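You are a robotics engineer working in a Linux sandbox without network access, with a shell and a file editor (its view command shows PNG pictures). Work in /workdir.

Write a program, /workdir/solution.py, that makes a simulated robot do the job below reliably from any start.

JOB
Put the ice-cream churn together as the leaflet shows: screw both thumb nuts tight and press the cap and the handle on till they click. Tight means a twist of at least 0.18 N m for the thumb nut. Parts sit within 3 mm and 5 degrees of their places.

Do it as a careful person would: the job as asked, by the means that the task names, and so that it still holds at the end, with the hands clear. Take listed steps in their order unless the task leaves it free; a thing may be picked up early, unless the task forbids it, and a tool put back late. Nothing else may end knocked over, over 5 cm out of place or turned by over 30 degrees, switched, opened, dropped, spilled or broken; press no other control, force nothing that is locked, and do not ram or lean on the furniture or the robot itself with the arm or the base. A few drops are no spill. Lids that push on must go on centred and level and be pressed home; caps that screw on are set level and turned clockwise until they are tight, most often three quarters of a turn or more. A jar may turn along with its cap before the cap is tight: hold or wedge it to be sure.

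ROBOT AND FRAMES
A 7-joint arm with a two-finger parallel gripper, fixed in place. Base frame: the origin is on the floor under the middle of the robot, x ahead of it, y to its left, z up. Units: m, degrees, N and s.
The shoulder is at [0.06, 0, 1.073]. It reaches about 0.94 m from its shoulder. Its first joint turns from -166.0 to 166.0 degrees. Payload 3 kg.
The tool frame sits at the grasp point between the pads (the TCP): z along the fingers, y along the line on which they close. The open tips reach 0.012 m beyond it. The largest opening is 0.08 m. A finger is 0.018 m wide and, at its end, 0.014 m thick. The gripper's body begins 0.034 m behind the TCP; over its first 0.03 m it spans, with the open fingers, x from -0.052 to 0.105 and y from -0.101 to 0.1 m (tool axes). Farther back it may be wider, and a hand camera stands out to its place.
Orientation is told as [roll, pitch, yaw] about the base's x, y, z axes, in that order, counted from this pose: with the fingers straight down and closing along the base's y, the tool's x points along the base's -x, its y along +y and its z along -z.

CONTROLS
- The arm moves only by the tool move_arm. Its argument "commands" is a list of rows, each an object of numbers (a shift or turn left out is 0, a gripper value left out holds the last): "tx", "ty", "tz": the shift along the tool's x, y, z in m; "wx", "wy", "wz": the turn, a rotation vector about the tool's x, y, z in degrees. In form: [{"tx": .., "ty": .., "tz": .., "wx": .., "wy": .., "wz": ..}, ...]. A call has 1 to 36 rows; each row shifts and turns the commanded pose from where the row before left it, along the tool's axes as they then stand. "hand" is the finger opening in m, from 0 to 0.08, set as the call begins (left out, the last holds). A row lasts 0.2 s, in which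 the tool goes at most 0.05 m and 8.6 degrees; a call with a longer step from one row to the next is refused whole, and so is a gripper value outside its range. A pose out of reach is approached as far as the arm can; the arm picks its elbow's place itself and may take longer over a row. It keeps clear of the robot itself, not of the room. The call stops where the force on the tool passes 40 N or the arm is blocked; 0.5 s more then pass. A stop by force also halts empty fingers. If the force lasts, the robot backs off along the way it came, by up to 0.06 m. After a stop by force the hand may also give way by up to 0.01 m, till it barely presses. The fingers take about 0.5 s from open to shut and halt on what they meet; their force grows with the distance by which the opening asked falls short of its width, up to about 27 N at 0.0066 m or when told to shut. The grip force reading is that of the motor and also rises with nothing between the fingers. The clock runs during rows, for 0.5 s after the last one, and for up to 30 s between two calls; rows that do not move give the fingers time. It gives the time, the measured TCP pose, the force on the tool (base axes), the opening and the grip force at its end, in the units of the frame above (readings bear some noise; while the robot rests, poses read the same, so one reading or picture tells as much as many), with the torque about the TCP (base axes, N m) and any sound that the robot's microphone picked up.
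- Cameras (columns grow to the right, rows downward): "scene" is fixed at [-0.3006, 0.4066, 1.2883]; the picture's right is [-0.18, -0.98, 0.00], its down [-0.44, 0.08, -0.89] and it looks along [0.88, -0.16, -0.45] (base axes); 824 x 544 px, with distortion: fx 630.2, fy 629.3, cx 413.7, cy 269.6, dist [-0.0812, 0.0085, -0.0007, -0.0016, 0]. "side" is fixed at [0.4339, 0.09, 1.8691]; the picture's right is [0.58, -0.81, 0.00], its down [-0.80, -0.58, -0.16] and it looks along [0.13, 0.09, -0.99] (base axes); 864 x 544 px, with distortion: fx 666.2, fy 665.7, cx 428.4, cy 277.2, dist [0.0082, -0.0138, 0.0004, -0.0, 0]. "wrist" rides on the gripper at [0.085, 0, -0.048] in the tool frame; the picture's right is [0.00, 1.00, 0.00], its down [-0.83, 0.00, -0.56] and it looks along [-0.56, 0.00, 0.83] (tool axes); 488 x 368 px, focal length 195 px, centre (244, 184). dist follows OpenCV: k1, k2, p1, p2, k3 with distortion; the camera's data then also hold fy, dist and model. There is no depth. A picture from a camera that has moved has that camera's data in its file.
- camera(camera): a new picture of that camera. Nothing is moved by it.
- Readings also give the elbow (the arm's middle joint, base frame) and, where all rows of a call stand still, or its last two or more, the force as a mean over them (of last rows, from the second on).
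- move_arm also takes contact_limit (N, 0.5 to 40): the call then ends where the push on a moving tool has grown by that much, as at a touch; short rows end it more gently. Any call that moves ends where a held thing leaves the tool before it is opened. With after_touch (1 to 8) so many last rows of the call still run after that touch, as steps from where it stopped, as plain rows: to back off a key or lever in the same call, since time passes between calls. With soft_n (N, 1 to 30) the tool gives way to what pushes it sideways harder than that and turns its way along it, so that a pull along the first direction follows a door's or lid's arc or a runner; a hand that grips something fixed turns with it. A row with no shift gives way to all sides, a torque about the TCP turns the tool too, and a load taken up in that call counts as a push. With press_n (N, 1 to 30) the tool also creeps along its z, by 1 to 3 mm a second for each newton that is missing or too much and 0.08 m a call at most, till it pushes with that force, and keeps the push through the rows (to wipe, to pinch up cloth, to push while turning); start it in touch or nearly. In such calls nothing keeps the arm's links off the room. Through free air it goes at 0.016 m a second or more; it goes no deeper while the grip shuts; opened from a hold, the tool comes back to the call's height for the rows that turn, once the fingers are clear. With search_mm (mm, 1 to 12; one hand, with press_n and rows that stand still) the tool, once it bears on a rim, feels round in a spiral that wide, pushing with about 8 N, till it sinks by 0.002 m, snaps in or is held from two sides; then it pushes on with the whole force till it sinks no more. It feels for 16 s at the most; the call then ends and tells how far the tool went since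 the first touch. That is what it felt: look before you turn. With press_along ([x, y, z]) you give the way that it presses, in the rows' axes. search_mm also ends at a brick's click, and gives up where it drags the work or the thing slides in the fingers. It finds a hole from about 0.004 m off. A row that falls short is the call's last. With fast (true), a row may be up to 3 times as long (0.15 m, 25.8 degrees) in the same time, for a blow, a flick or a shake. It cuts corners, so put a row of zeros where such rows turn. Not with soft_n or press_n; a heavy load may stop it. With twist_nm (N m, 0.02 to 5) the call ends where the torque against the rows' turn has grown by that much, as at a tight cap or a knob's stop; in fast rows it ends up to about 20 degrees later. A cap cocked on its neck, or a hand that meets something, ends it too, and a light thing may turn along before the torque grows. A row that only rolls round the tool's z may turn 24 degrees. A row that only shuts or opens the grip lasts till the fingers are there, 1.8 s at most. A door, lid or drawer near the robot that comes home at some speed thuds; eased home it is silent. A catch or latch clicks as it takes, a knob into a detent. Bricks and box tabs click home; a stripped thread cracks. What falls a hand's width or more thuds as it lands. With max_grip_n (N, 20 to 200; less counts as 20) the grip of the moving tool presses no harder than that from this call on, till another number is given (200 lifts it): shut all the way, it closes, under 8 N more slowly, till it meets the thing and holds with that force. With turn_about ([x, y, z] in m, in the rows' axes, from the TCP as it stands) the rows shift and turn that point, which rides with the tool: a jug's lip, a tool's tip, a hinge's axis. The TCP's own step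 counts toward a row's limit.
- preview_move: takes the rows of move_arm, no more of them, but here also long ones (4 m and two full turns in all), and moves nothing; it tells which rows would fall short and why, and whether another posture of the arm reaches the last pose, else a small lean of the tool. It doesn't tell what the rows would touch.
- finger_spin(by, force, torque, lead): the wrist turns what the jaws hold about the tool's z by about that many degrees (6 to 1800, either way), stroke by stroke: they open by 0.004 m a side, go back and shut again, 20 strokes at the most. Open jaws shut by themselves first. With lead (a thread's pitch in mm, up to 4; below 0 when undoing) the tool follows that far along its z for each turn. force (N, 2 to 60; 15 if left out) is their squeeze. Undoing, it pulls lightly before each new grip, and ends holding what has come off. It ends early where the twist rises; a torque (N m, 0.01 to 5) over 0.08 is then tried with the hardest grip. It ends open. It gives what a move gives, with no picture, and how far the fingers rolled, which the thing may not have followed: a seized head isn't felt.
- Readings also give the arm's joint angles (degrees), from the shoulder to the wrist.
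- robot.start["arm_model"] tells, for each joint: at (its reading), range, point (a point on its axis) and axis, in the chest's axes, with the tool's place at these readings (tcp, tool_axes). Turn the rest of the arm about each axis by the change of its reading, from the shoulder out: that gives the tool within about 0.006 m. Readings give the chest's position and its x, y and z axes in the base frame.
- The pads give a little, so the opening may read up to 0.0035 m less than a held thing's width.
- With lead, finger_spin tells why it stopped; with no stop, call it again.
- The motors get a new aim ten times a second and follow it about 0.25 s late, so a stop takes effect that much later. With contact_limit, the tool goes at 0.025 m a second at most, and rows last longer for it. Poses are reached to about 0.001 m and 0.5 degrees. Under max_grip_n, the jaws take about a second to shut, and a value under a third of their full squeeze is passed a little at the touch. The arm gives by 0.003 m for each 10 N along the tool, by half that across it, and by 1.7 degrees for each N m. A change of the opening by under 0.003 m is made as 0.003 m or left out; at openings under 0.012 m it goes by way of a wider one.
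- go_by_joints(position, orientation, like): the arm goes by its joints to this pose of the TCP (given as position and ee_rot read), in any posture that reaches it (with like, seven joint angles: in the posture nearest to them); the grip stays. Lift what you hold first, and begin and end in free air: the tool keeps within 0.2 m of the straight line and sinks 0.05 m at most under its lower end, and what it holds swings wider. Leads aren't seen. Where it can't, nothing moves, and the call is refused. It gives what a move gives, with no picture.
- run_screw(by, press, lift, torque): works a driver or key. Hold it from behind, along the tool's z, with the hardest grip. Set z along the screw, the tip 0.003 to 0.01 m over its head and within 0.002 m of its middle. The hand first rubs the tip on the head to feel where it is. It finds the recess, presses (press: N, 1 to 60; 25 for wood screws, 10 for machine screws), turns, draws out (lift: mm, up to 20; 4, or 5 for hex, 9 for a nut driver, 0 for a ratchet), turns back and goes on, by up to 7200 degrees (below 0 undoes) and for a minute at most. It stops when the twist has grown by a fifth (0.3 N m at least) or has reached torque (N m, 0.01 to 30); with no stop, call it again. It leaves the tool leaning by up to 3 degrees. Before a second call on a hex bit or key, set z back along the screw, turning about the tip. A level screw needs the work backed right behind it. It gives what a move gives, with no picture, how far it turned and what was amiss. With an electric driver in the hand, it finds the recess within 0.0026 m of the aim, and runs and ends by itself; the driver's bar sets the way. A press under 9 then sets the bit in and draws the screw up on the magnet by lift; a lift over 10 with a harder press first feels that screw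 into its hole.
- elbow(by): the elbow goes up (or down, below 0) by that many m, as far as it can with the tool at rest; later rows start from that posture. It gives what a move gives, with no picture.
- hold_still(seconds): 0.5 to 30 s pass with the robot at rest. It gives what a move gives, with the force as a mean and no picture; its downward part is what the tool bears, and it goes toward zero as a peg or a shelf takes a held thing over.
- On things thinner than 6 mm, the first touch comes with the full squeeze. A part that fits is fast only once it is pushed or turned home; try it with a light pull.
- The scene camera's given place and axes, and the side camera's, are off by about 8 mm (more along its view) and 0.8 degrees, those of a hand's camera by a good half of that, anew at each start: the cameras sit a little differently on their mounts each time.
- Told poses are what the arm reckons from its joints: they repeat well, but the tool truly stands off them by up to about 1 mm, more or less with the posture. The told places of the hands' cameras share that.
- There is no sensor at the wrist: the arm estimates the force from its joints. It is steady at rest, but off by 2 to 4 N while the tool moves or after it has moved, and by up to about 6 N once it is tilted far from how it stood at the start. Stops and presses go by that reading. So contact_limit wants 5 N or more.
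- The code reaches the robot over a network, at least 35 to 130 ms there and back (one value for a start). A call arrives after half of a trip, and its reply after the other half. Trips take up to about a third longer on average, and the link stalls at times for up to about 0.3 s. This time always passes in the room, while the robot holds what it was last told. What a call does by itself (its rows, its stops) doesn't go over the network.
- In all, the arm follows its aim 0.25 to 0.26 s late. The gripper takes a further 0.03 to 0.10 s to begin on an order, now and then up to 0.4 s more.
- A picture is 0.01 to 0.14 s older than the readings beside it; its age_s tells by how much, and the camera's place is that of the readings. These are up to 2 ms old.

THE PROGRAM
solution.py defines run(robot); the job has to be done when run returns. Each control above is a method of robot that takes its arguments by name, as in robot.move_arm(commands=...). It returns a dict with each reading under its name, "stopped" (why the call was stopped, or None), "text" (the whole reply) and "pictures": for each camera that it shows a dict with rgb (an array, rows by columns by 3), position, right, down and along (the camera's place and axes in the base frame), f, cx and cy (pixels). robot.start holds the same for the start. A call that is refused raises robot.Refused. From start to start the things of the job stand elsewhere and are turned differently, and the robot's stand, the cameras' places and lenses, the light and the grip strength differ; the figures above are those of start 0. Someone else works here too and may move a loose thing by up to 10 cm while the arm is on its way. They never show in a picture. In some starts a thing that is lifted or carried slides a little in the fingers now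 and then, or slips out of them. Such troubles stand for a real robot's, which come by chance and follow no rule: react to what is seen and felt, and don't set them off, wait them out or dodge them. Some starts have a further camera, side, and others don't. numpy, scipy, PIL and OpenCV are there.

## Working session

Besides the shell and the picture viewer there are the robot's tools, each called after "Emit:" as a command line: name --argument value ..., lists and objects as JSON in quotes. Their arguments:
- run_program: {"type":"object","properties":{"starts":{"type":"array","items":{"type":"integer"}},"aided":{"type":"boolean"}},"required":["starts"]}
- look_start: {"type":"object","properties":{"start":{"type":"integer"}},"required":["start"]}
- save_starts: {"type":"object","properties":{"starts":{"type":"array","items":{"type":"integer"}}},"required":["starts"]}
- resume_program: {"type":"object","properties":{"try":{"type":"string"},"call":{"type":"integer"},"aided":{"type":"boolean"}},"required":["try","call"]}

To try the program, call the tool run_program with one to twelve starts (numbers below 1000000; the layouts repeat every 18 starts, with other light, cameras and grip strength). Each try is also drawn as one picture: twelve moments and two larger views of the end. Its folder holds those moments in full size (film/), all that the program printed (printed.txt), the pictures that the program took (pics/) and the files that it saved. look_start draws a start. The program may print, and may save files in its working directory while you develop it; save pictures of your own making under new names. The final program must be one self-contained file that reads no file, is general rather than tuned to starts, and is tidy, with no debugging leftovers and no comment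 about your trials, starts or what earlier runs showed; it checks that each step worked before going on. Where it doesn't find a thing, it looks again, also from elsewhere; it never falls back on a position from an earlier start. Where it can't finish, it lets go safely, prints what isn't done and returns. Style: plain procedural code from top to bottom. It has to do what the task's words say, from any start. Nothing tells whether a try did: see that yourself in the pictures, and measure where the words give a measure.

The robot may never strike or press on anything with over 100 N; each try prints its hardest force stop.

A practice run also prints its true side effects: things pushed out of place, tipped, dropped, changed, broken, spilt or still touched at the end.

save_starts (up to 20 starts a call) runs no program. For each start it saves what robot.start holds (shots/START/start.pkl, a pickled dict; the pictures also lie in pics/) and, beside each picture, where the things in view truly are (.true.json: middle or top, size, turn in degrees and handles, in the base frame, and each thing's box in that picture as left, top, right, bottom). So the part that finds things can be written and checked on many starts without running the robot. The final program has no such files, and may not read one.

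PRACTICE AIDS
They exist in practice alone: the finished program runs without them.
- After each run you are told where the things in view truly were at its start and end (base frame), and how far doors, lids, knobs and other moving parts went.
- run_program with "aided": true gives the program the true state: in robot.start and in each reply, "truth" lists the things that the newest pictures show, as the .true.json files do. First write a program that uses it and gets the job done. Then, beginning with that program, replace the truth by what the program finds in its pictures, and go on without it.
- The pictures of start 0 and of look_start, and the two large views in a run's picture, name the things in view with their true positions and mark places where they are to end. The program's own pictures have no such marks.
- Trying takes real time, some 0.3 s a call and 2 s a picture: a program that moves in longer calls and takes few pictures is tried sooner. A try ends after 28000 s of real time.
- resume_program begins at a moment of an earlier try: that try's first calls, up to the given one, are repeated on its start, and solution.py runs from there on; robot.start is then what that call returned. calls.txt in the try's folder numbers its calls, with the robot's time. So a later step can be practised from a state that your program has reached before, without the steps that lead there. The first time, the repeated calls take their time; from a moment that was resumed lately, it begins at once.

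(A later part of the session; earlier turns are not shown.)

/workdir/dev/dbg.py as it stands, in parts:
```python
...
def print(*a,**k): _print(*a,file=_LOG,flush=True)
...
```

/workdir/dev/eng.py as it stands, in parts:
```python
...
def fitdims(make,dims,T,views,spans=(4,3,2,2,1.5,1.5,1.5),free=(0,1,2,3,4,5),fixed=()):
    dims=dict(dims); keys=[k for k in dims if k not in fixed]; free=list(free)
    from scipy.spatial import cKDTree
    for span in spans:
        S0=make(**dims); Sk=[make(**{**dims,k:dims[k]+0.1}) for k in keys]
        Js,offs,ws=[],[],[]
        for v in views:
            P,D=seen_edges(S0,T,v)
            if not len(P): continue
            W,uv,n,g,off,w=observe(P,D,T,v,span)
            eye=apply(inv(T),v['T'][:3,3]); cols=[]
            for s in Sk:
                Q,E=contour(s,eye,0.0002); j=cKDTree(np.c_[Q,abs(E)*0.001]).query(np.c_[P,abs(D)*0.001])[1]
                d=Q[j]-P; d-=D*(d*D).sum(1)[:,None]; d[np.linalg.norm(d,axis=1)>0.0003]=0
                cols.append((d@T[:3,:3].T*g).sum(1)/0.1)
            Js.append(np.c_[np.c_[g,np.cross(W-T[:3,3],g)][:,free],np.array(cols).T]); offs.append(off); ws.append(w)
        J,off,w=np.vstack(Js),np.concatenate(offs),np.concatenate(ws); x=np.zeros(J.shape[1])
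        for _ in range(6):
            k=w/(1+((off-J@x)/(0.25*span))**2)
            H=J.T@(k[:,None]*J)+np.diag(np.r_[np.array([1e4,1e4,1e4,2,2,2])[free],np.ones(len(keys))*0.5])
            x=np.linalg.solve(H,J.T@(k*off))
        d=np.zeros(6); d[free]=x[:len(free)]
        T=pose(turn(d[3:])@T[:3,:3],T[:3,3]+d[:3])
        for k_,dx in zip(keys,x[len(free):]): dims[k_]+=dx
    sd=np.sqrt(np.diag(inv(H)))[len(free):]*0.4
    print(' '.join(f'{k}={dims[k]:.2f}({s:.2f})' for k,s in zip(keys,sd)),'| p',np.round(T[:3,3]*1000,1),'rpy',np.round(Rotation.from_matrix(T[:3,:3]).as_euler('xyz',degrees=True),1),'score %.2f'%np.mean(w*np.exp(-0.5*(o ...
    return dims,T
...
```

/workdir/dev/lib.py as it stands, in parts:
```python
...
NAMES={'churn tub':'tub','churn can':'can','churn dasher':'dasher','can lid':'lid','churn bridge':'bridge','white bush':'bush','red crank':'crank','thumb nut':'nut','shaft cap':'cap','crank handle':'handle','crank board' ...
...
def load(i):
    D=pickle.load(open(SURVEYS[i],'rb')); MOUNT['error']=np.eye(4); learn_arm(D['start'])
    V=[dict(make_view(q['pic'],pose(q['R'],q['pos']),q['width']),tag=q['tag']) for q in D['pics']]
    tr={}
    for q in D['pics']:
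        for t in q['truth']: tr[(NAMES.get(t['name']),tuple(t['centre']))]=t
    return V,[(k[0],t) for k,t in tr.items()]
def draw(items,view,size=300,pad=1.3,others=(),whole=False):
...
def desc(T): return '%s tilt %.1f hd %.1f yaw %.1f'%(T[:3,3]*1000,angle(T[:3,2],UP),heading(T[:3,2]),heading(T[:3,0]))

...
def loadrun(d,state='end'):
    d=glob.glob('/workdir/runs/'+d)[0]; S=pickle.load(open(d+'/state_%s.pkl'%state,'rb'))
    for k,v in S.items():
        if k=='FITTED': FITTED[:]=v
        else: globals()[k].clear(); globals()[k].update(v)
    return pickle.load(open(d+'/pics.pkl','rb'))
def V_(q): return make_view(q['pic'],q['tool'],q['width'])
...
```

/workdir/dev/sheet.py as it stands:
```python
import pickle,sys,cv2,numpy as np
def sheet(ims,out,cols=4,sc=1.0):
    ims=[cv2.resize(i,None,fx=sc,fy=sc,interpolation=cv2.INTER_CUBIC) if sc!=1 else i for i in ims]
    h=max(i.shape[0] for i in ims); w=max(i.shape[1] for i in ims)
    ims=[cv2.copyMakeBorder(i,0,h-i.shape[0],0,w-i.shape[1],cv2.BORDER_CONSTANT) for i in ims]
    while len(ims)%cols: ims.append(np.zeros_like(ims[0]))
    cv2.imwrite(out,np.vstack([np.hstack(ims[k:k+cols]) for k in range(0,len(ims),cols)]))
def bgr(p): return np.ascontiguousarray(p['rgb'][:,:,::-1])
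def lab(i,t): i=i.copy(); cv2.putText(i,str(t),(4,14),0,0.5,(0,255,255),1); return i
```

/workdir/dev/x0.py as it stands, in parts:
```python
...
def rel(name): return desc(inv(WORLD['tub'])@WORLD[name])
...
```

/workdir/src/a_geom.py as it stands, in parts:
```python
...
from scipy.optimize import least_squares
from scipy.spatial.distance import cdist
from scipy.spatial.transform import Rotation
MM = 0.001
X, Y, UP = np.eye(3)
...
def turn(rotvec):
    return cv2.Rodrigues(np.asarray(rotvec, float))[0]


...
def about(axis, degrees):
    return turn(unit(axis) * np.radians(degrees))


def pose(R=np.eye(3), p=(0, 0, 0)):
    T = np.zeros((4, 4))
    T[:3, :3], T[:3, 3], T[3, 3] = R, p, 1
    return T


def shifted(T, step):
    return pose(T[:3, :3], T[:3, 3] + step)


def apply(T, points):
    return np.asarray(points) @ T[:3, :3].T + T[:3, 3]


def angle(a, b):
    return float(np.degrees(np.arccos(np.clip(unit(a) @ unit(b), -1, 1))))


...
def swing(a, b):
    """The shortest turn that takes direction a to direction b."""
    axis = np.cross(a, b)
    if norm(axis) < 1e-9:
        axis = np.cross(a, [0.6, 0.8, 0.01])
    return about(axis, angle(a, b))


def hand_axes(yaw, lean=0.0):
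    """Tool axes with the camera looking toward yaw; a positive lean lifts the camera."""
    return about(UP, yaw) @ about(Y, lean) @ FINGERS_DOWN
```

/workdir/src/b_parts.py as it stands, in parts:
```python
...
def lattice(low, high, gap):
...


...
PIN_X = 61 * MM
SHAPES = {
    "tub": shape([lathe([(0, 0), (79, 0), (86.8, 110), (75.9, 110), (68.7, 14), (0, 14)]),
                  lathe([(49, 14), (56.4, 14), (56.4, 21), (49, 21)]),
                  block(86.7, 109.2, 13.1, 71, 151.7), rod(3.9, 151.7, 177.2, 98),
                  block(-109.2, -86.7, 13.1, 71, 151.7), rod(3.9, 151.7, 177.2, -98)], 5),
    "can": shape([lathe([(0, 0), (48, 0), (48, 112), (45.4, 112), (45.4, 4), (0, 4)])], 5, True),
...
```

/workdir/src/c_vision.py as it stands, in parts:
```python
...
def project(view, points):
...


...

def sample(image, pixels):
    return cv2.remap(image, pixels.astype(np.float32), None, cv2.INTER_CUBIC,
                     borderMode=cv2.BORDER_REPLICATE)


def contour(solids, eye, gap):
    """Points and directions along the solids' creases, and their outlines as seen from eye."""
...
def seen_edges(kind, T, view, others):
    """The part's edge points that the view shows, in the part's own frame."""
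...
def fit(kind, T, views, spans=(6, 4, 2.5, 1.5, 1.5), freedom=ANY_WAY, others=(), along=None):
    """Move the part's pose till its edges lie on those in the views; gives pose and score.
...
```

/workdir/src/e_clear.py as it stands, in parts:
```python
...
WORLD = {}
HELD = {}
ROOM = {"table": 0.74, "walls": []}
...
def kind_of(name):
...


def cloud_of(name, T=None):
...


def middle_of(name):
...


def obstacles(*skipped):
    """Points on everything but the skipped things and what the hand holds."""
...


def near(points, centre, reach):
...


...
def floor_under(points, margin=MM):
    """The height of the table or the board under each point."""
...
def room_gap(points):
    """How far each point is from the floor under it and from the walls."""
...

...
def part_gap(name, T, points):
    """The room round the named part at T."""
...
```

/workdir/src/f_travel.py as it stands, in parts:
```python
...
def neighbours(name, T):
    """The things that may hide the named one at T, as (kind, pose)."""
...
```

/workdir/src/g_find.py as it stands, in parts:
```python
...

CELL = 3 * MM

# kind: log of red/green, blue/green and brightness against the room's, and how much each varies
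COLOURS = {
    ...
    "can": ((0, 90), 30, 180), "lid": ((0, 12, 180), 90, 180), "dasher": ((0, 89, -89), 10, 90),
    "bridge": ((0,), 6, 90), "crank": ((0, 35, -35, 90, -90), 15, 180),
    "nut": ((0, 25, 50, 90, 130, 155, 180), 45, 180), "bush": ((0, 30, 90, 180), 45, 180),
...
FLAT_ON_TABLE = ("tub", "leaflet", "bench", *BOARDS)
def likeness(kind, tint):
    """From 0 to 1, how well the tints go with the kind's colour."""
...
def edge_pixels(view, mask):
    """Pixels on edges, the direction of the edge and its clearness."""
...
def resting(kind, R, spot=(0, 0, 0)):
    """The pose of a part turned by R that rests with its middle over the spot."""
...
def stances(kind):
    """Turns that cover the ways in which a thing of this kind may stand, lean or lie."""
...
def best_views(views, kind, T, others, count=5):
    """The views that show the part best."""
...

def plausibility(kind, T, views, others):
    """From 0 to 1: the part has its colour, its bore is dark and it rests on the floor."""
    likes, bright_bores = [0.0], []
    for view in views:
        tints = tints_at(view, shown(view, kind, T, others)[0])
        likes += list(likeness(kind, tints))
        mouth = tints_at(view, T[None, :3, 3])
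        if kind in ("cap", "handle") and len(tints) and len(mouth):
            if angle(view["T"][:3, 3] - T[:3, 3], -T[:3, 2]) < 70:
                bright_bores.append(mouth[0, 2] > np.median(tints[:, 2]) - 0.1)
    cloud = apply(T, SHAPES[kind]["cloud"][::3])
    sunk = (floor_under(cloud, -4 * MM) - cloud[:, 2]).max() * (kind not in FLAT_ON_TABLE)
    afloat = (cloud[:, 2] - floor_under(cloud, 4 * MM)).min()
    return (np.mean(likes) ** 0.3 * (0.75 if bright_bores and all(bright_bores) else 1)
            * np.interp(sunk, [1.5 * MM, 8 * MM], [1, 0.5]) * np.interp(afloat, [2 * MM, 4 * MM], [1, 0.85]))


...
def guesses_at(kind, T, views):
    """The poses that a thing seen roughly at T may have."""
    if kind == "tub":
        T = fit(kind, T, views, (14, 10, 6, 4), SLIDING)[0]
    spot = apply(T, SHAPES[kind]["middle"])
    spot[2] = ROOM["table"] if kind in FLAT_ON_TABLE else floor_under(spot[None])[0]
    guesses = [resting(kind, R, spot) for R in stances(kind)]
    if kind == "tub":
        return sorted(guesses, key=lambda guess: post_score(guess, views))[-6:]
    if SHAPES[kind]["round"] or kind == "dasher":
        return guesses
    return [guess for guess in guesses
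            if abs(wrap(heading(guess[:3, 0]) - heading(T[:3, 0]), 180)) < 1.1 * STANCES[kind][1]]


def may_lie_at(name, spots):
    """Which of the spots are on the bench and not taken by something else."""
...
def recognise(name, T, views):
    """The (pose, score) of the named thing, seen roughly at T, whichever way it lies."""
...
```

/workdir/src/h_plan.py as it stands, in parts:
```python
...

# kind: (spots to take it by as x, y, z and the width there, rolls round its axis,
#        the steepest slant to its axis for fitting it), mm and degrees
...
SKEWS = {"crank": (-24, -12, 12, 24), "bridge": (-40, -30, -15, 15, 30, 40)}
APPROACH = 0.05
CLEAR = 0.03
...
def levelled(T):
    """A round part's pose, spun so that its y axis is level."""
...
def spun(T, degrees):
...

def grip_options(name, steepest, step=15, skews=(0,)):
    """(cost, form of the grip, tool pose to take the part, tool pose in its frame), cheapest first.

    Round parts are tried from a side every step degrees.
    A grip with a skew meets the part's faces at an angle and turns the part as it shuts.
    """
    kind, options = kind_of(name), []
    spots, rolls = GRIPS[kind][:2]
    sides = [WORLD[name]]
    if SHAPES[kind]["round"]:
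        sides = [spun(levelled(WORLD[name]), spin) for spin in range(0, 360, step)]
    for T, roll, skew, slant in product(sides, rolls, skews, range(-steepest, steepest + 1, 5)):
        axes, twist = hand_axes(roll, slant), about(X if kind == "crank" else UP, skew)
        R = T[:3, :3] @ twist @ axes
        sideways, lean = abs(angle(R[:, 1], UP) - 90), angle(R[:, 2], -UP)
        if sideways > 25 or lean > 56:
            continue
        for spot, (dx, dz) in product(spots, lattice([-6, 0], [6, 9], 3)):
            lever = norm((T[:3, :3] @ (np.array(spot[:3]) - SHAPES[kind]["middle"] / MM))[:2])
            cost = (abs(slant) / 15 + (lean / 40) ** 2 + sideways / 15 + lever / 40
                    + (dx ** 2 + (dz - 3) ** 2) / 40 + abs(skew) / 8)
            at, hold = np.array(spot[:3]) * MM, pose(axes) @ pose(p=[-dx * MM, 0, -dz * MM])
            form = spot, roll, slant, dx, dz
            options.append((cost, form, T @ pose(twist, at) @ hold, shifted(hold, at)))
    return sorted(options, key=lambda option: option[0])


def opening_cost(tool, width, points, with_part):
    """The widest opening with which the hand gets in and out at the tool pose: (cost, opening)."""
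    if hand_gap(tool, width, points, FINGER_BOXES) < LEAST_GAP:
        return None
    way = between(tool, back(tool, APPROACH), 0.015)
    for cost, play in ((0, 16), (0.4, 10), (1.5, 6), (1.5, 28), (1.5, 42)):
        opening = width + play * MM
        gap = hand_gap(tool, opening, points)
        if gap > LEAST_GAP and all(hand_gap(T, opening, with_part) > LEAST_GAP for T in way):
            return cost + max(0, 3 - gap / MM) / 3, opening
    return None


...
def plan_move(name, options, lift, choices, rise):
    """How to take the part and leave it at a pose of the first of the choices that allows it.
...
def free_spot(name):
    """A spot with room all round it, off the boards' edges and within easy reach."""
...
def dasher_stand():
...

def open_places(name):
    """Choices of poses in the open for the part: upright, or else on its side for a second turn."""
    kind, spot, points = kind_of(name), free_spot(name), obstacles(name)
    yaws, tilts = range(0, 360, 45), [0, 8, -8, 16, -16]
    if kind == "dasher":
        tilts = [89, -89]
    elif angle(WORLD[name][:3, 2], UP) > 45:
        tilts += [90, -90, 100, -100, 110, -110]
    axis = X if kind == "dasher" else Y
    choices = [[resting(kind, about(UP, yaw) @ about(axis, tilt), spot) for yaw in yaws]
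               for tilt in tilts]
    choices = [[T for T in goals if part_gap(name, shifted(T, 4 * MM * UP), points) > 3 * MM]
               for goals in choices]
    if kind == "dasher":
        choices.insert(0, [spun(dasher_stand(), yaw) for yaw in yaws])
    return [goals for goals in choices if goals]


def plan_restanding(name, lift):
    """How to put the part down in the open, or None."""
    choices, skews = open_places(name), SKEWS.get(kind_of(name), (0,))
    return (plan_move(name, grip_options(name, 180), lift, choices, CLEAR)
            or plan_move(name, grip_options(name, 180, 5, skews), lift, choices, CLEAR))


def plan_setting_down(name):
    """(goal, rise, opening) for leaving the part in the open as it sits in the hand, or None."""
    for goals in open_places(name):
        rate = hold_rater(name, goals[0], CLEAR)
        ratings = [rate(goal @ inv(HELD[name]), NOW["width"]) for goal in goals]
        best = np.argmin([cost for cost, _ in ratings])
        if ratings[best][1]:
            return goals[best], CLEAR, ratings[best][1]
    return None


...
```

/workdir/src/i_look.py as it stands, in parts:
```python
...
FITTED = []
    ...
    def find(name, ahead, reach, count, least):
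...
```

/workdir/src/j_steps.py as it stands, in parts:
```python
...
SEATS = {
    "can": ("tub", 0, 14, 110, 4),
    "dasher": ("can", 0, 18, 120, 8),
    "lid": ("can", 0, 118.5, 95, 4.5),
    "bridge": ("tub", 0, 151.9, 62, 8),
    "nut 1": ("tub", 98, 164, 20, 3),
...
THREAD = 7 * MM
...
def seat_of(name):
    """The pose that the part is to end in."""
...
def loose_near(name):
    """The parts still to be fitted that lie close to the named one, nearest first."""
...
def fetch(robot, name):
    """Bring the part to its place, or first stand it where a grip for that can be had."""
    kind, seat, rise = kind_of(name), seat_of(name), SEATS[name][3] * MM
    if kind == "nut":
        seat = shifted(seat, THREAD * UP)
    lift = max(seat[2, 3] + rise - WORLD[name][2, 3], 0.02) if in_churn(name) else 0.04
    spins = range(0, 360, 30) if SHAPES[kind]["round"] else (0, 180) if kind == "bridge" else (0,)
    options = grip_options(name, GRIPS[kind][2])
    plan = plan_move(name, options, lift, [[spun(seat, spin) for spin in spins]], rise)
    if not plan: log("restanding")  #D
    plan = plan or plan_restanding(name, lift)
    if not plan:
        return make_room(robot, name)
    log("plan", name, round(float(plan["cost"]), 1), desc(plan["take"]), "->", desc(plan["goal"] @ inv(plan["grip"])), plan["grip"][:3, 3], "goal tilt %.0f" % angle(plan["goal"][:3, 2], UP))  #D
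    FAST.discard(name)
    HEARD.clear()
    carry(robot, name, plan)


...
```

View /workdir/v/t.png

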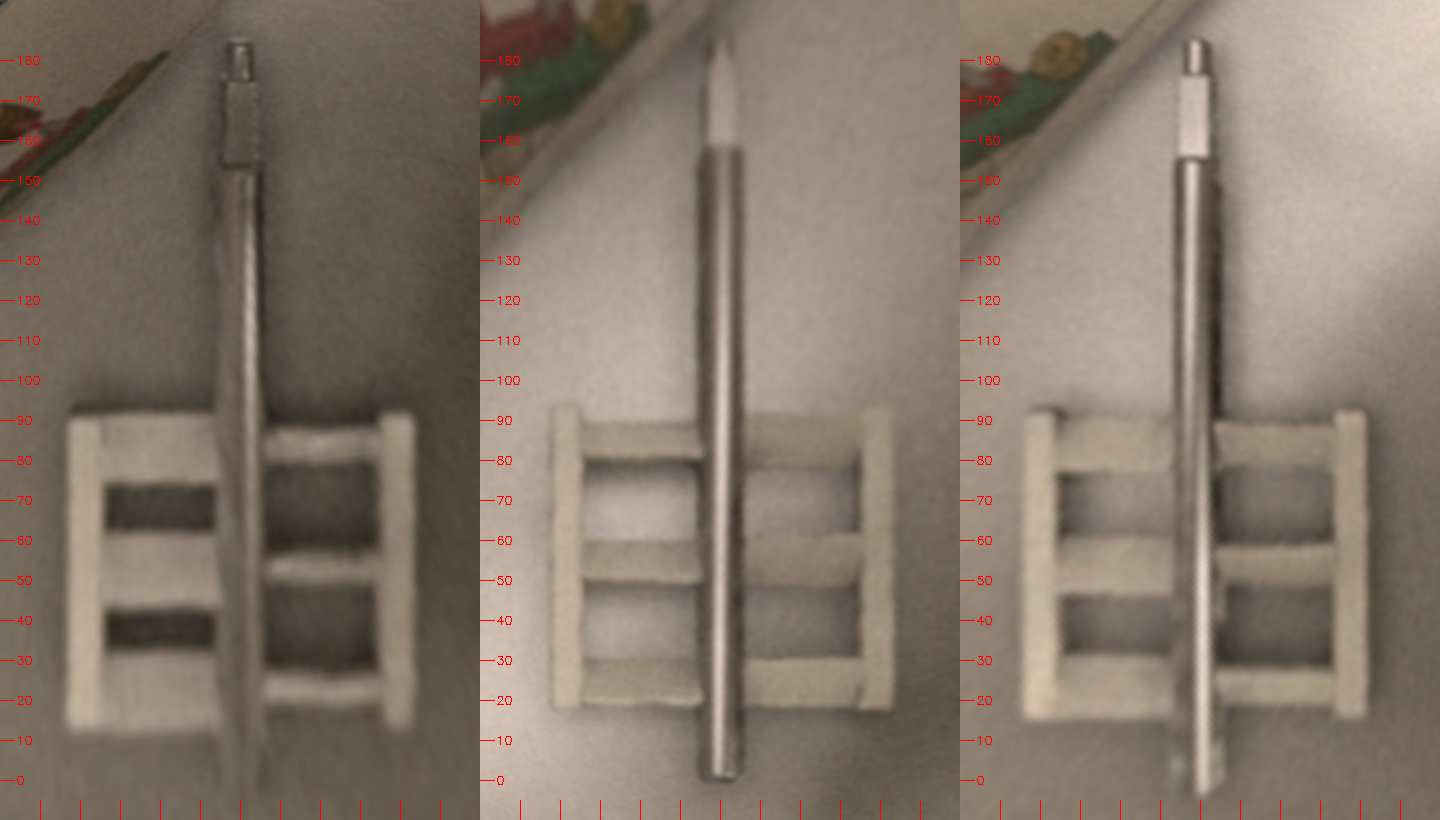

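```bash
cd /workdir; cp -r src dev/src_031; python3 - <<'E'
import re
p='src/h_plan.py'; s=open(p).read()
a=s.index('# kind: (spots to take'); b=s.index('APPROACH = ')
s=s[:a]+'''# kind: the steepest slant of the fingers to its axis for fitting it, in degrees
STEEPEST = {"can": 40, "dasher": 60, "lid": 60, "bridge": 40, "nut": 50, "bush": 45, "crank": 45,
            "cap": 75, "handle": 75}

# kind: spots to take it by, as x, y, z, the width there (mm) and the axis that the fingers close on
GRIPS = {
    "can": [(0, 46.7, 104, 3, "y")],
    "dasher": [(0, 0, 169.5, 7.8, "y"), (0, 0, 169.5, 7.8, "x")],
    "lid": [(0, 0, 22, 31.8, "y")],
    "bridge": [(x, 0, 7, 37.6, "y") for x in (-20, 20, -35, 35, -50, 50)],
    "nut": [(0, 0, 10.7, 27.6, "y")],
    "bush": [(0, 0, 16, 28, "y")],
    "crank": [(0, 0, 11, 23.6, "y")],
    "cap": [(0, 0, 8, 19.2, "y")],
    "handle": [(0, 0, 35, 26, "y")],
}

# kind: further spots, which only serve to put it down elsewhere
SPARE_GRIPS = {
    "dasher": [(0, 0, z, 11.8, axis) for z in (110, 140) for axis in "xy"]
              + [(x, 0, 55, 76, "z") for x in (-38, 38)],
    "lid": [(0, 50.7, 3, 3.4, "y"), (42, 0, 10, 4, "z")],
    "bridge": [(x, 0, 6, 37.6, "y") for x in (-20, 20, -75, 75)]
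              + [(x, y, 6, 12, "z") for x in (-25, 25, -70, 70) for y in (-12, 12)],
    "crank": [(35, 0, 5, 15.6, "y"), (PIN_X / MM, 0, 22, 8.6, "x")],
}
SKEWS = {"crank": (-24, -12, 12, 24), "bridge": (-40, -30, -15, 15, 30, 40)}
CLOSING = {"x": about(UP, 90), "y": np.eye(3), "z": about(X, 90)}
'''+s[b:]
a=s.index('def grip_options'); b=s.index('def opening_cost')
s=s[:a]+'''def grip_options(name, spots, steepest=180, step=15, skews=(0,)):
    """(cost, form of the grip, tool pose to take the part, tool pose in its frame), cheapest first.

    Round parts are tried from a side every step degrees.
    A grip with a skew meets the part's faces at an angle and turns the part as it shuts.
    """
    kind, options = kind_of(name), []
    sides, rolls = [WORLD[name]], (0, 180)
    if SHAPES[kind]["round"]:
        sides = [spun(levelled(WORLD[name]), spin) for spin in range(0, 360, step)]
    slants = range(-steepest, steepest + 1, 5)
    for T, spot, roll, skew, slant in product(sides, spots, rolls, skews, slants):
        if roll and SHAPES[kind]["round"] and spot[:2] == (0, 0):
            continue
        axes = CLOSING[spot[4]] @ hand_axes(roll, slant)
        twist = about(X if kind == "crank" else UP, skew)
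        R = T[:3, :3] @ twist @ axes
        sideways, lean = abs(angle(R[:, 1], UP) - 90), angle(R[:, 2], -UP)
        if sideways > 25 or lean > 56:
            continue
        at = np.array(spot[:3]) * MM
        lever = norm((T[:3, :3] @ (at - SHAPES[kind]["middle"]))[:2]) / MM
        for dx, dz in lattice([-6, 0], [6, 9], 3):
            cost = (angle(axes[:, 2], -UP) / 15 + (lean / 40) ** 2 + sideways / 15 + lever / 40
                    + (dx ** 2 + (dz - 3) ** 2) / 40 + abs(skew) / 8)
            hold = pose(axes) @ pose(p=[-dx * MM, 0, -dz * MM])
            form = spot, roll, slant, dx, dz
            options.append((cost, form, T @ pose(twist, at) @ hold, shifted(hold, at)))
    return sorted(options, key=lambda option: option[0])


'''+s[b:]
s=s.replace("opening = width + play * MM","opening = min(width + play * MM, 0.08)")
a=s.index('def open_places'); b=s.index('def plan_setting_down')
s=s[:a]+'''def open_places(name):
    """Choices of poses in the open for the part: upright, or else on its side for a second turn."""
    kind, spot, points = kind_of(name), free_spot(name), obstacles(name)
    yaws, axis, tilts = range(0, 360, 45), Y, [0, 8, -8, 16, -16]
    if kind == "dasher":
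        axis, tilts = X, [89, -89]
    elif kind == "bridge":
        axis, tilts = X, [0, 180, 65, -65]
    elif kind == "lid":
        tilts += [40, -40, 70, -70]
    elif angle(WORLD[name][:3, 2], UP) > 45:
        axis, tilts = X if kind == "crank" else Y, tilts + [90, -90, 100, -100, 110, -110]
    choices = [[resting(kind, about(UP, yaw) @ about(axis, tilt), spot) for yaw in yaws]
               for tilt in tilts]
    choices = [[T for T in goals if part_gap(name, shifted(T, 4 * MM * UP), points) > 3 * MM]
               for goals in choices]
    if kind == "dasher":
        choices.insert(0, [spun(dasher_stand(), yaw) for yaw in yaws])
    return [goals for goals in choices if goals]


def plan_restanding(name, lift):
    """How to put the part down in the open, or None."""
    kind, choices = kind_of(name), open_places(name)
    spots, skews = GRIPS[kind] + SPARE_GRIPS.get(kind, []), SKEWS.get(kind, (0,))
    return (plan_move(name, grip_options(name, spots), lift, choices, CLEAR)
            or plan_move(name, grip_options(name, GRIPS[kind], 180, 5, skews), lift, choices, CLEAR))


'''+s[b:]
open(p,'w').write(s)
p='src/j_steps.py'; s=open(p).read()
s=s.replace("grip_options(name, GRIPS[kind][2])","grip_options(name, GRIPS[kind], STEEPEST[kind])")
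open(p,'w').write(s)
p='src/g_find.py'; s=open(p).read()
s=s.replace('"bridge": ((0,), 6, 90)','"bridge": ((0, 90), 6, 90)')
open(p,'w').write(s)
E
nproc; free -g | head -2; cat dev/t_plan.py | head -50
```

```text
2
               total        used        free      shared  buff/cache   available
Mem:               3           0           3           0           0           3
from lib import *
def d2(T): return '%.0f'%(angle(-T[:3,2],UP)*np.sign(T[2,0]))
for r in sys.argv[1:]:
    P=loadrun('023_start'+r,'survey'); out=[]; t0=time.time()
    cachef='/tmp/world_%s.pkl'%r
    if os.path.exists(cachef): WORLD.update(pickle.load(open(cachef,'rb')))
    else:
        for name in LOOSE:
            Q=[q for q in P if q.get('subject')==name]; T,s=recognise(name,WORLD[name],[V_(q) for q in Q])
            if s>.2: WORLD[name]=T
        pickle.dump(WORLD,open(cachef,'wb'))
    print(r,end=': ',flush=True); FITTED.clear()
    for name in SEATS:
        t0=time.time()
        kind, seat, rise = kind_of(name), seat_of(name), SEATS[name][3] * MM
        if kind == "nut": seat = shifted(seat, THREAD * UP)
        spins = range(0, 360, 30) if SHAPES[kind]["round"] else (0, 180) if kind == "bridge" else (0,)
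        o=name[:4]+'[t%.0f]'%angle(WORLD[name][:3,2],UP)
        for k in range(6):
            plan = plan_move(name, grip_options(name,GRIPS[kind][2]), 0.04, [[spun(seat, spin) for spin in spins]], rise)
            if plan: o+=' %.1f(%s>%s)'%(plan['cost'],d2(plan['take']),d2(plan['goal']@inv(plan['grip']))); break
            plan=plan_restanding(name,0.04); who=name
            if not plan:
                gaps = {other: norm(cloud_of(other) - middle_of(name), axis=1).min() for other in SEATS if other != name and other not in FITTED}
                for who in sorted(gaps,key=gaps.get):
                    if gaps[who]<.15:
                        plan=plan_restanding(who,.04)
                        if plan: o+=' aside '+who; break
            if not plan: o+=' IMPOSSIBLE'; break
            o+=' R%.1f(%s>%s t%.0f)'%(plan['cost'],d2(plan['take']),d2(plan['goal']@inv(plan['grip'])),angle(plan["goal"][:3,2],UP))+str((plan["goal"][:3,3]*1000).round()); WORLD[who]=plan['goal']
        WORLD[name]=seat_of(name); FITTED.append(name); print(o,'%.0fs'%(time.time()-t0),end=' | ',flush=True)
    print()
```

```bash
cd /workdir/dev; cat > t_mc.py <<'E'
# t_mc.py seed n kinds...: random landing poses -> is there a chain of plans?
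from lib import *
from t_lie import top
ST=dict(can=[90],dasher=[89,-89],lid=[180],bridge=[0,90,90],crank=[0,90,-90],nut=[0,90,180],bush=[0,80,180],cap=[90,180],handle=[86])
runs=sorted(glob.glob('/workdir/runs/023_start*'))
def setup(seed,name):
    R=np.random.default_rng(seed); d=runs[R.integers(len(runs))]; S=pickle.load(open(d+'/state_survey.pkl','rb'))
    for k,v in S.items():
        if k!='FITTED': globals()[k].clear(); globals()[k].update(v)
    FITTED.clear(); kind=kind_of(name)
    for n in SEATS:
        if n==name: break
        WORLD[n]=seat_of(n); FITTED.append(n)
    a,b=middle_of(name),WORLD['tub'][:3,3]; pts=obstacles(name)
    while True:
        spot=a+(b-a)*R.uniform(.1,1)+R.normal(0,.06,3); spot[2]=floor_under(spot[None])[0]; tilt=R.choice(ST[kind])
        T=resting(kind,about(UP,R.uniform(0,360))@about(Y if SHAPES[kind]['round'] else X,tilt),spot)
        if may_lie_at(name,spot[None])[0] and room_gap(cloud_of(name,T)).min()>-.002 and cdist(cloud_of(name,T)[::3],near(pts,spot,.3)).min()>.003: break
    WORLD[name]=T; return tilt
def d2(T): return '%.0f'%(angle(-T[:3,2],UP)*np.sign(T[2,0]))
def chain(name):
    kind, seat, rise = kind_of(name), seat_of(name), SEATS[name][3] * MM; o=''
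    if kind == "nut": seat = shifted(seat, THREAD * UP)
    spins = range(0, 360, 30) if SHAPES[kind]["round"] else (0, 180) if kind == "bridge" else (0,)
    for k in range(5):
        plan = plan_move(name, grip_options(name,GRIPS[kind],STEEPEST[kind]), 0.04, [[spun(seat, spin) for spin in spins]], rise)
        if plan: return True,o+' D%.0f(%s>%s)'%(plan['cost'],d2(plan['take']),d2(plan['goal']@inv(plan['grip'])))
        plan=plan_restanding(name,0.04); who=name
        if not plan and 'plan_shove' in globals():
            sh=plan_shove(name)
            if sh: WORLD[name]=shifted(WORLD[name],sh[1][:3,3]-sh[0][:3,3]); o+=' shove%.0f'%(norm((sh[1]-sh[0])[:3,3])*1000); continue
        if not plan:
            for who in loose_near(name):
                plan=plan_restanding(who,.04)
                if plan: o+=' aside '+who; break
        if not plan: return False,o+' NONE'
        G=plan['goal']; t=angle(G[:3,2],UP); o+=' R%.0f(w%.0f %s>%s t%.0f)'%(plan['cost'],plan['width']*1000,d2(plan['take']),d2(G@inv(plan['grip'])),t)
        if t<(80 if kind_of(who) in('lid','bridge') else 20) and who!='dasher':
            m=apply(G,SHAPES[kind_of(who)]['middle']); m[2]=floor_under(m[None])[0]; G=resting(kind_of(who),swing(G[:3,2],UP)@G[:3,:3],m)
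        WORLD[who]=G
    return False,o+' LOOP'
if __name__=='__main__':
    s0,n=int(sys.argv[1]),int(sys.argv[2])
    for name in sys.argv[3:]:
        bad=0; t0=time.time()
        for seed in range(s0,s0+n):
            tilt=setup(seed,name); rel=apply(inv(WORLD['tub']),middle_of(name)); ok,o=chain(name); bad+=not ok
            if not ok or os.environ.get('ALL'): print(name,seed,'t%d'%tilt,(rel[:2]*1000).round(),o,flush=True)
        print('==',name,'bad',bad,'of',n,'%.0fs'%(time.time()-t0),flush=True)
E
export OMP_NUM_THREADS=1 OPENBLAS_NUM_THREADS=1; (ALL=1 timeout 550 python3 t_mc.py 0 12 dasher can lid > /tmp/m1.txt 2>&1 &  ALL=1 timeout 550 python3 t_mc.py 0 12 bridge crank > /tmp/m2.txt 2>&1; wait); cat /tmp/m1.txt /tmp/m2.txt | cut -c1-150
```

```text
dasher 0 t89 [-260.  -81.]  R7(w12 34>-55 t0) D0(0>0)
dasher 1 t89 [ -11. -199.]  R7(w12 14>14 t89) R8(w12 39>-50 t0) D0(0>0)
dasher 2 t89 [-199.   37.]  R14(w12 11>100 t0) D0(0>0)
dasher 3 t-89 [ -76. -116.]  R8(w8 39>-50 t0) D0(0>0)
dasher 4 t-89 [-92.  89.]  R11(w76 -5>-5 t89) R10(w12 -19>70 t0) D0(0>0)
dasher 5 t-89 [-97.  65.]  R14(w76 -15>-15 t89) D14(49>-40)
dasher 6 t-89 [-273. -149.]  D13(49>-40)
dasher 7 t-89 [-227.   53.]  D12(44>-45)
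dasher 8 t89 [-196.  -27.]  D7(44>-45)
dasher 9 t89 [-236.  120.]  R11(w76 5>5 t89) R9(w12 -14>75 t0) D0(0>0)
dasher 10 t-89 [-277.  -39.]  D11(54>-35)
dasher 11 t89 [-205.   45.]  R10(w12 1>90 t0) D0(0>0)
== dasher bad 0 of 12 25s
can 0 t90 [ -52. -206.]  aside nut 1 R5(w28 -23>-25 t0) NONE
can 1 t90 [  97. -188.]  D9(55>-35)
can 2 t90 [ -53. -192.]  aside nut 1 R8(w28 -28>-30 t0) NONE
can 3 t90 [ -74. -175.]  D9(55>-35)
can 4 t90 [-135.  107.]  NONE
can 5 t90 [-198. -147.]  D11(55>-35)
can 6 t90 [ -32. -239.]  D7(55>-35)
can 7 t90 [-275. -103.]  D9(55>-35)
can 8 t90 [-249. -125.]  aside dasher R0(w8 0>0 t0) aside dasher R0(w8 0>0 t0) aside dasher R0(w8 0>0 t0) aside dasher R0(w8 0>0 t0) aside dasher R0(w
can 9 t90 [ -33. -177.]  R8(w3 -45>53 t8) D1(-0>0)
bridge 0 t90 [269.  91.]  R7(w12 0>25 t65) D3(0>0)
bridge 1 t0 [  -0. -196.]  D4(0>0)
bridge 2 t90 [121. 128.]  R9(w12 20>32 t65) D3(0>0)
bridge 3 t90 [375. 135.]  R7(w12 -10>-27 t65) D3(0>0)
bridge 4 t90 [170. 136.]  R10(w12 -15>-29 t65) D3(-0>0)
bridge 5 t90 [206. 120.]  R8(w12 -5>-25 t65) D3(-0>0)
bridge 6 t90 [-96.  44.]  NONE
bridge 7 t90 [361. 148.]  aside handle R11(w26 2>74 t16) NONE
bridge 8 t90 [327.  89.]  R7(w12 0>25 t65) D3(-0>0)
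bridge 9 t90 [310. 274.]  NONE
bridge 10 t0 [108.  98.]  D7(-20>-20)
bridge 11 t90 [448. 182.]  R18(w12 40>46 t65) D3(0>0)
== bridge bad 3 of 12 115s
crank 0 t90 [298. -47.]  R8(w9 -25>57 t8) D1(0>0)
crank 1 t-90 [ 149. -105.]  R11(w9 35>35 t90) R16(w9 55>-35 t0) D1(0>0)
crank 2 t0 [326. -43.]  D1(0>0)
crank 3 t0 [ 282. -161.]  D1(0>0)
crank 4 t90 [  93. -102.]  R12(w9 -20>-20 t90) R8(w9 0>0 t90) R8(w9 0>0 t90) R8(w9 0>0 t90) R8(w9 0>0 t90) LOOP
crank 5 t-90 [  45. -144.]  R8(w9 0>0 t90) R10(w9 55>-35 t0) D2(0>0)
crank 6 t90 [  45. -207.]  R8(w9 15>15 t90) R10(w9 -25>57 t8) D1(0>0)
crank 7 t-90 [ 272. -126.]  R13(w9 -30>60 t0) D1(0>0)
crank 8 t90 [  18. -125.]  aside handle R6(w26 -26>60 t0) NONE
crank 9 t-90 [  49. -142.]  R9(w9 -5>-5 t90) R16(w9 55>-35 t0) D1(0>0)
crank 10 t-90 [ 174. -129.]  R9(w9 5>5 t90) R12(w9 55>-35 t0) D2(0>0)
crank 11 t0 [215. -10.]  D2(-5>-5)
== crank bad 2 of 12 33s
```

```bash
cd /workdir; python3 - <<'E'
p='src/g_find.py'; s=open(p).read()
s=s.replace('''    cloud = apply(T, SHAPES[kind]["cloud"][::3])
    sunk = (floor_under(cloud, -4 * MM) - cloud[:, 2]).max() * (kind not in FLAT_ON_TABLE)
    afloat = (cloud[:, 2] - floor_under(cloud, 4 * MM)).min()
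    return (np.mean(likes) ** 0.3 * (0.75 if bright_bores and all(bright_bores) else 1)
            * np.interp(sunk, [1.5 * MM, 8 * MM], [1, 0.5]) * np.interp(afloat, [2 * MM, 4 * MM], [1, 0.85]))
''','''    cloud = apply(T, SHAPES[kind]["cloud"][::3])
    sunk = (floor_under(cloud, -4 * MM) - cloud[:, 2]).max() * (kind not in FLAT_ON_TABLE)
    return (np.mean(likes) ** 0.3 * (0.75 if bright_bores and all(bright_bores) else 1)
            * np.interp(sunk / MM, [1.5, 8], [1, 0.5])
            * np.interp(height_over_floor(kind, T) / MM, [2, 4], [1, 0.85]))
''')
s=s.replace('''def plausibility(kind''','''def height_over_floor(kind, T):
    cloud = apply(T, SHAPES[kind]["cloud"][::3])
    return (cloud[:, 2] - floor_under(cloud, 4 * MM)).min()


def plausibility(kind''')
s=s.replace('''    spot = apply(T, SHAPES[kind]["middle"])
    spot[2] = ROOM["table"] if kind in FLAT_ON_TABLE else floor_under(spot[None])[0]
''','''    middle = SHAPES[kind]["middle"]
    spot = apply(T, middle)
    if kind not in FLAT_ON_TABLE and height_over_floor(kind, T) > 0.02:
        turns = stances(kind)
        if not SHAPES[kind]["round"]:
            axis = UP if kind == "dasher" else X
            turns = [T[:3, :3] @ about(axis, roll) for roll in range(0, 360, 30)]
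        return [pose(R, spot - R @ middle) for R in turns]
    spot[2] = ROOM["table"] if kind in FLAT_ON_TABLE else floor_under(spot[None])[0]
''')
s=s.rstrip('\n')+'''


def clues(view, name):
    """Two maps of the view: the named part's colour, and the nearness of unexplained edges."""
    things = neighbours(name, WORLD["tub"])
    unexplained = np.uint8(view["free"])
    for kind, T in things:
        points, directions = seen_edges(kind, T, view, things)
        half = directions * SHAPES[kind]["size"] / 100
        lines = project(view, apply(T, np.stack([points - half, points + half], 1)))
        cv2.polylines(unexplained, np.int32(lines + 0.5), False, 0, 3)
    plain = np.ones_like(unexplained)
    plain[tuple(edge_pixels(view, unexplained > 0)[0].T[::-1])] = 0
    nearness = np.exp(-cv2.distanceTransform(plain, cv2.DIST_L2, 3) / 2)
    return likeness(kind_of(name), view["tints"]) * view["free"], nearness


def search_aloft(name, views, centre, reach):
    """Like search, for a part that lies on something or leans on it: random poses climb uphill."""
    kind, dice = kind_of(name), np.random.default_rng(len(views))
    part, maps = SHAPES[kind], [clues(view, name) for view in views]
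    creases = contour(part["solids"], X, part["size"] / 40)[0]
    samples = [dice.choice(points, 30) - part["middle"] for points in (part["cloud"], creases)]
    taken = cKDTree(np.vstack([obstacles(name), *MISSED.get(name, [])]))

    def rate(turns, spots):
        clouds = [np.float32(points @ turns.transpose(0, 2, 1) + spots[:, None]) for points in samples]
        colour, edges = (np.mean([sample(images[k], project(view, clouds[k]), cv2.BORDER_CONSTANT)
                                  for view, images in zip(views, maps)], (0, 2)) for k in (0, 1))
        free = taken.query(clouds[0][:, :12], distance_upper_bound=4 * MM)[0] > 1
        return colour * (edges + 0.05) * (free & (clouds[0][:, :12, 2] > ROOM["table"])).mean(1)

    spots = centre + dice.uniform(-reach, reach, (30000, 3)) * [1, 1, 0.7]
    turns = Rotation.from_quat(dice.normal(size=(len(spots), 4))).as_matrix()
    best = np.argsort(rate(turns, spots))[-200:]
    turns, spots = turns[best], spots[best]
    for step in np.geomspace(0.012, 0.002, 12):
        jumps = dice.normal(size=(len(spots), 20, 6)) * step * np.linspace(0, 1.5, 20)[:, None]
        spins = Rotation.from_rotvec(jumps[..., 3:].reshape(-1, 3) * 4 / part["size"]).as_matrix()
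        turns, spots = spins @ turns.repeat(20, 0), (spots[:, None] + jumps[..., :3]).reshape(-1, 3)
        worth = rate(turns, spots)
        best = worth.reshape(-1, 20).argmax(1) + np.arange(0, len(worth), 20)
        turns, spots, worth = turns[best], spots[best], worth[best]
    finds = []
    while len(finds) < 4 and worth.max() > 0:
        R, spot = turns[worth.argmax()], spots[worth.argmax()]
        log("  aloft", float(worth.max()), name=name, T=pose(R, spot - R @ part["middle"]))  #D
        T = fit(kind, pose(R, spot - R @ part["middle"]), views, (6, 4), others=neighbours(name, WORLD["tub"]))[0]
        finds.append(recognise(name, T if part["size"] > 0.07 else pose(R, spot - R @ part["middle"]), views))
        log("     ->", finds[-1][1], name=name, T=finds[-1][0])  #D
        worth[norm(spots - spot, axis=1) < 0.02] = 0
    return max(finds, key=lambda find: find[1], default=(None, 0.0))
'''
s=s.replace('''CELL = 3 * MM
''','''CELL = 3 * MM
MISSED = {}
''')
open(p,'w').write(s)
p='src/c_vision.py'; s=open(p).read()
s=s.replace('''def sample(image, pixels):
    return cv2.remap(image, pixels.astype(np.float32), None, cv2.INTER_CUBIC,
                     borderMode=cv2.BORDER_REPLICATE)''','''def sample(image, pixels, border=cv2.BORDER_REPLICATE):
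    return cv2.remap(image, pixels.astype(np.float32), None, cv2.INTER_CUBIC, borderMode=border)''')
open(p,'w').write(s)
p='src/a_geom.py'; s=open(p).read()
s=s.replace("from scipy.spatial.distance","from scipy.spatial import cKDTree\nfrom scipy.spatial.distance")
open(p,'w').write(s)
E
cd dev; grep -n 'find again' ../runs/031_start65/log.txt | head -3 | cut -c1-140; cat > t_aloft.py <<'E'
# t_aloft.py run name first last : search_aloft on saved pictures
from lib import *
import lib
run,name,a,b=sys.argv[1],sys.argv[2],int(sys.argv[3]),int(sys.argv[4])
P=loadrun(run); WORLD.clear(); WORLD.update(P[b]['world']); WORLD.pop(name,None); HELD.clear()
tr=[t for q in P[a:b+1] for t in q['truth'] if NAMES.get(t['name'])==kind_of(name)]
def log(tag,*x,name=None,T=None):
    m=apply(T,SHAPES[kind_of(name)]['middle']); t=min(tr,key=lambda t:norm(m-t['centre']))
    print(tag,'%.3f'%x[0],desc(T),'err',((m-t['centre'])*1000).round(),t['tilt'])
lib.log=log
V=[V_(q) for q in P[a:b+1]]; t0=time.time()
T,s=search_aloft(name,V,WORLD['tub'][:3,3]+.11*UP,.16); print(s,time.time()-t0)
k=kind_of(name); sheet([draw([(k,T)],v,others=neighbours(name,T),pad=2 if SHAPES[k]['size']<.08 else 1.2,size=250) for v in best_views(V,k,T,neighbours(name,T))],'/workdir/v/t.png',5)
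E
```

```text
119:[1103 c252 p95] find again bush 0.32 [777.7 306.8 753.4] t77.6 h143 y84.2 | err [ 86.4 283.9  -4.3] true t0 y-42.0
124:[1174 c274 p106] find again bush 0.30 [778.1 306.3 752.2] t75.6 h142 y91.4 | err [ 87.1 283.6  -5.2] true t0 y-42.0
127:[1243 c297 p117] find again bush 0.30 [777.4 307.7 749.8] t67.4 h144 y176.8 | err [ 86.6 284.5  -6.2] true t0 y-42.0
```

```bash
cd /workdir/dev; grep -n 'bush' ../runs/031_start65/log.txt | head -24 | cut -c1-140; python3 t_aloft.py 031_start65 bush 147 154
```

```text
15:[61 c150 p15] survey bush 0.26 [759.3 325.6 754.7] t91.0 h-52 y37.3 | err [ 82.7 288.3  -5.5] true t0 y-42.0
17:drops {'dasher': ('hover', 0.27597041900421654), 'bush': ('travel', 0.7638647338844828), 'cap': ('travel', 0.48123935636313886)}
111:[996 c210 p78] measured bush 0.18 [762.3 324.5 753. ] t87.2 h-59 y30.9 | err [ 84.6 286.5  -6.4] true t0 y-42.0
112:[996 c215 p78] searched bush 0.25 [701.2 406.3 751.9] t85.3 h-144 y135.8 | err [  9.8 371.1  -7.2] true t0 y-42.0
113:[1018 c217 p81] measured bush 0.22 [702.3 394.7 753.4] t83.3 h139 y173.3 | err [ 11.4 372.5  -5.4] true t0 y-42.0
114:[1018 c224 p81] searched bush 0.26 [738.8 353.5 753.2] t80.2 h-143 y130.5 | err [ 47.6 318.2  -5. ] true t0 y-42.0
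115:[1043 c226 p84] measured bush 0.19 [739.7 354.9 751.6] t87.5 h-147 y123.5 | err [ 47.9 320.2  -7.9] true t0 y-42.0
116:[1043 c230 p84] searched bush 0.25 [734.6 351.9 752.4] t83.3 h-143 y-76.8 | err [ 43.3 316.6  -6.4] true t0 y-42.0
117:[1064 c232 p87] measured bush 0.20 [735.7 351.1 752.1] t84.4 h-142 y-68.8 | err [ 44.5 315.7  -6.8] true t0 y-42.0
118:[1064 c237 p87] searched bush 0.23 [740.2 346.5 758.6] t81.0 h-140 y-85.8 | err [ 49.2 310.9   0.2] true t0 y-42.0
119:[1103 c252 p95] find again bush 0.32 [777.7 306.8 753.4] t77.6 h143 y84.2 | err [ 86.4 283.9  -4.3] true t0 y-42.0
120:[1133 c254 p98] measured bush 0.11 [775.2 307.4 751.2] t85.0 h155 y-163.8 | err [ 82.7 282.8  -7.9] true t0 y-42.0
121:[1133 c259 p98] searched bush 0.23 [764.8 314.4 751.7] t86.3 h-60 y-136.5 | err [ 87.1 276.3  -7.6] true t0 y-42.0
122:bush: the bush could not be measured; trying again
124:[1174 c274 p106] find again bush 0.30 [778.1 306.3 752.2] t75.6 h142 y91.4 | err [ 87.1 283.6  -5.2] true t0 y-42.0
125:[1203 c276 p109] measured bush 0.10 [775.1 314.6 747.6] t41.1 h-156 y-67.6 | err [ 85.8 282.8  -4.5] true t0 y-42.0
126:[1203 c281 p109] searched bush 0.22 [715.1 347.1 744.3] t44.2 h36 y-15.9 | err [ 37.9 322.4  -8.2] true t0 y-42.0
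127:[1243 c297 p117] find again bush 0.30 [777.4 307.7 749.8] t67.4 h144 y176.8 | err [ 86.6 284.5  -6.2] true t0 y-42.0
128:[1273 c299 p120] measured bush 0.22 [762.2 325.2 752.4] t86.3 h-60 y-56.1 | err [ 84.4 287.1  -6.9] true t0 y-42.0
129:[1273 c303 p120] searched bush 0.24 [783.5 340.4 773. ] t94.6 h-53 y-148.0 | err [106.7 303.   12.2] true t0 y-42.0
130:[1294 c306 p123] measured bush 0.15 [799.3 321.9 756.7] t93.1 h122 y-138.5 | err [110.7 301.8  -3.8] true t0 y-42.0
131:[1294 c309 p123] searched bush 0.19 [821.5 307.7 757.2] t99.6 h108 y-124.2 | err [135.2 288.5  -4.5] true t0 y-42.0
132:[1332 c322 p131] find again bush 0.53 [683.   28.6 749.4] t0.8 h-108 y-161.6 | err [-0.  -0.6 -0.1] true t0 y-42.0
133:[1360 c323 p134] measured bush 0.58 [683.4  28.2 751.1] t0.1 h-72 y163.2 | err [ 0.4 -0.9  1.6] true t0 y-42.0
  aloft 0.101 [687.86 333.3  788.19] tilt 82.9 hd -64.6 yaw -132.4 err [154. -29. -66.] 125
     -> 0.071 [694.07 332.89 774.95] tilt 23.4 hd -56.7 yaw -76.7 err [158. -24. -70.] 125
  aloft 0.100 [711.47 388.66 764.42] tilt 74.8 hd -175.1 yaw 103.1 err [163.  35. -88.] 125
     -> 0.120 [714.08 384.5  766.49] tilt 66.7 hd -174.2 yaw 107.8 err [166.  31. -84.] 125
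  aloft 0.097 [658.05 314.22 767.6 ] tilt 144.2 hd -0.6 yaw 101.0 err [126. -39. -96.] 125
     -> 0.006 [660.88 309.52 743.57] tilt 24.9 hd 48.7 yaw 5.3 err [ 126.  -40. -102.] 125
  aloft 0.095 [676.81 323.   785.84] tilt 69.3 hd -176.0 yaw -70.7 err [129. -31. -65.] 125
     -> 0.060 [676.3  362.   775.33] tilt 132.6 hd -143.6 yaw 51.6 err [132.   4. -87.] 125
0.12006346349124114 9.537287473678589
```

```bash
cd /workdir/dev; cat > t_lk.py <<'E'
from lib import *
P=loadrun(sys.argv[1]); k=sys.argv[2]; ims=[];i2=[]
for i in map(int,sys.argv[3:]):
    v=V_(P[i]); ims.append(lab(bgr(v).copy(),i)); i2.append(cv2.cvtColor(np.uint8(likeness(k,v['tints'])*255),cv2.COLOR_GRAY2BGR))
sheet(ims+i2,'/workdir/v/t.png',len(ims))
E
python3 t_lk.py 031_start65 bush 0 149 152 153
```

```text
(no output)
```

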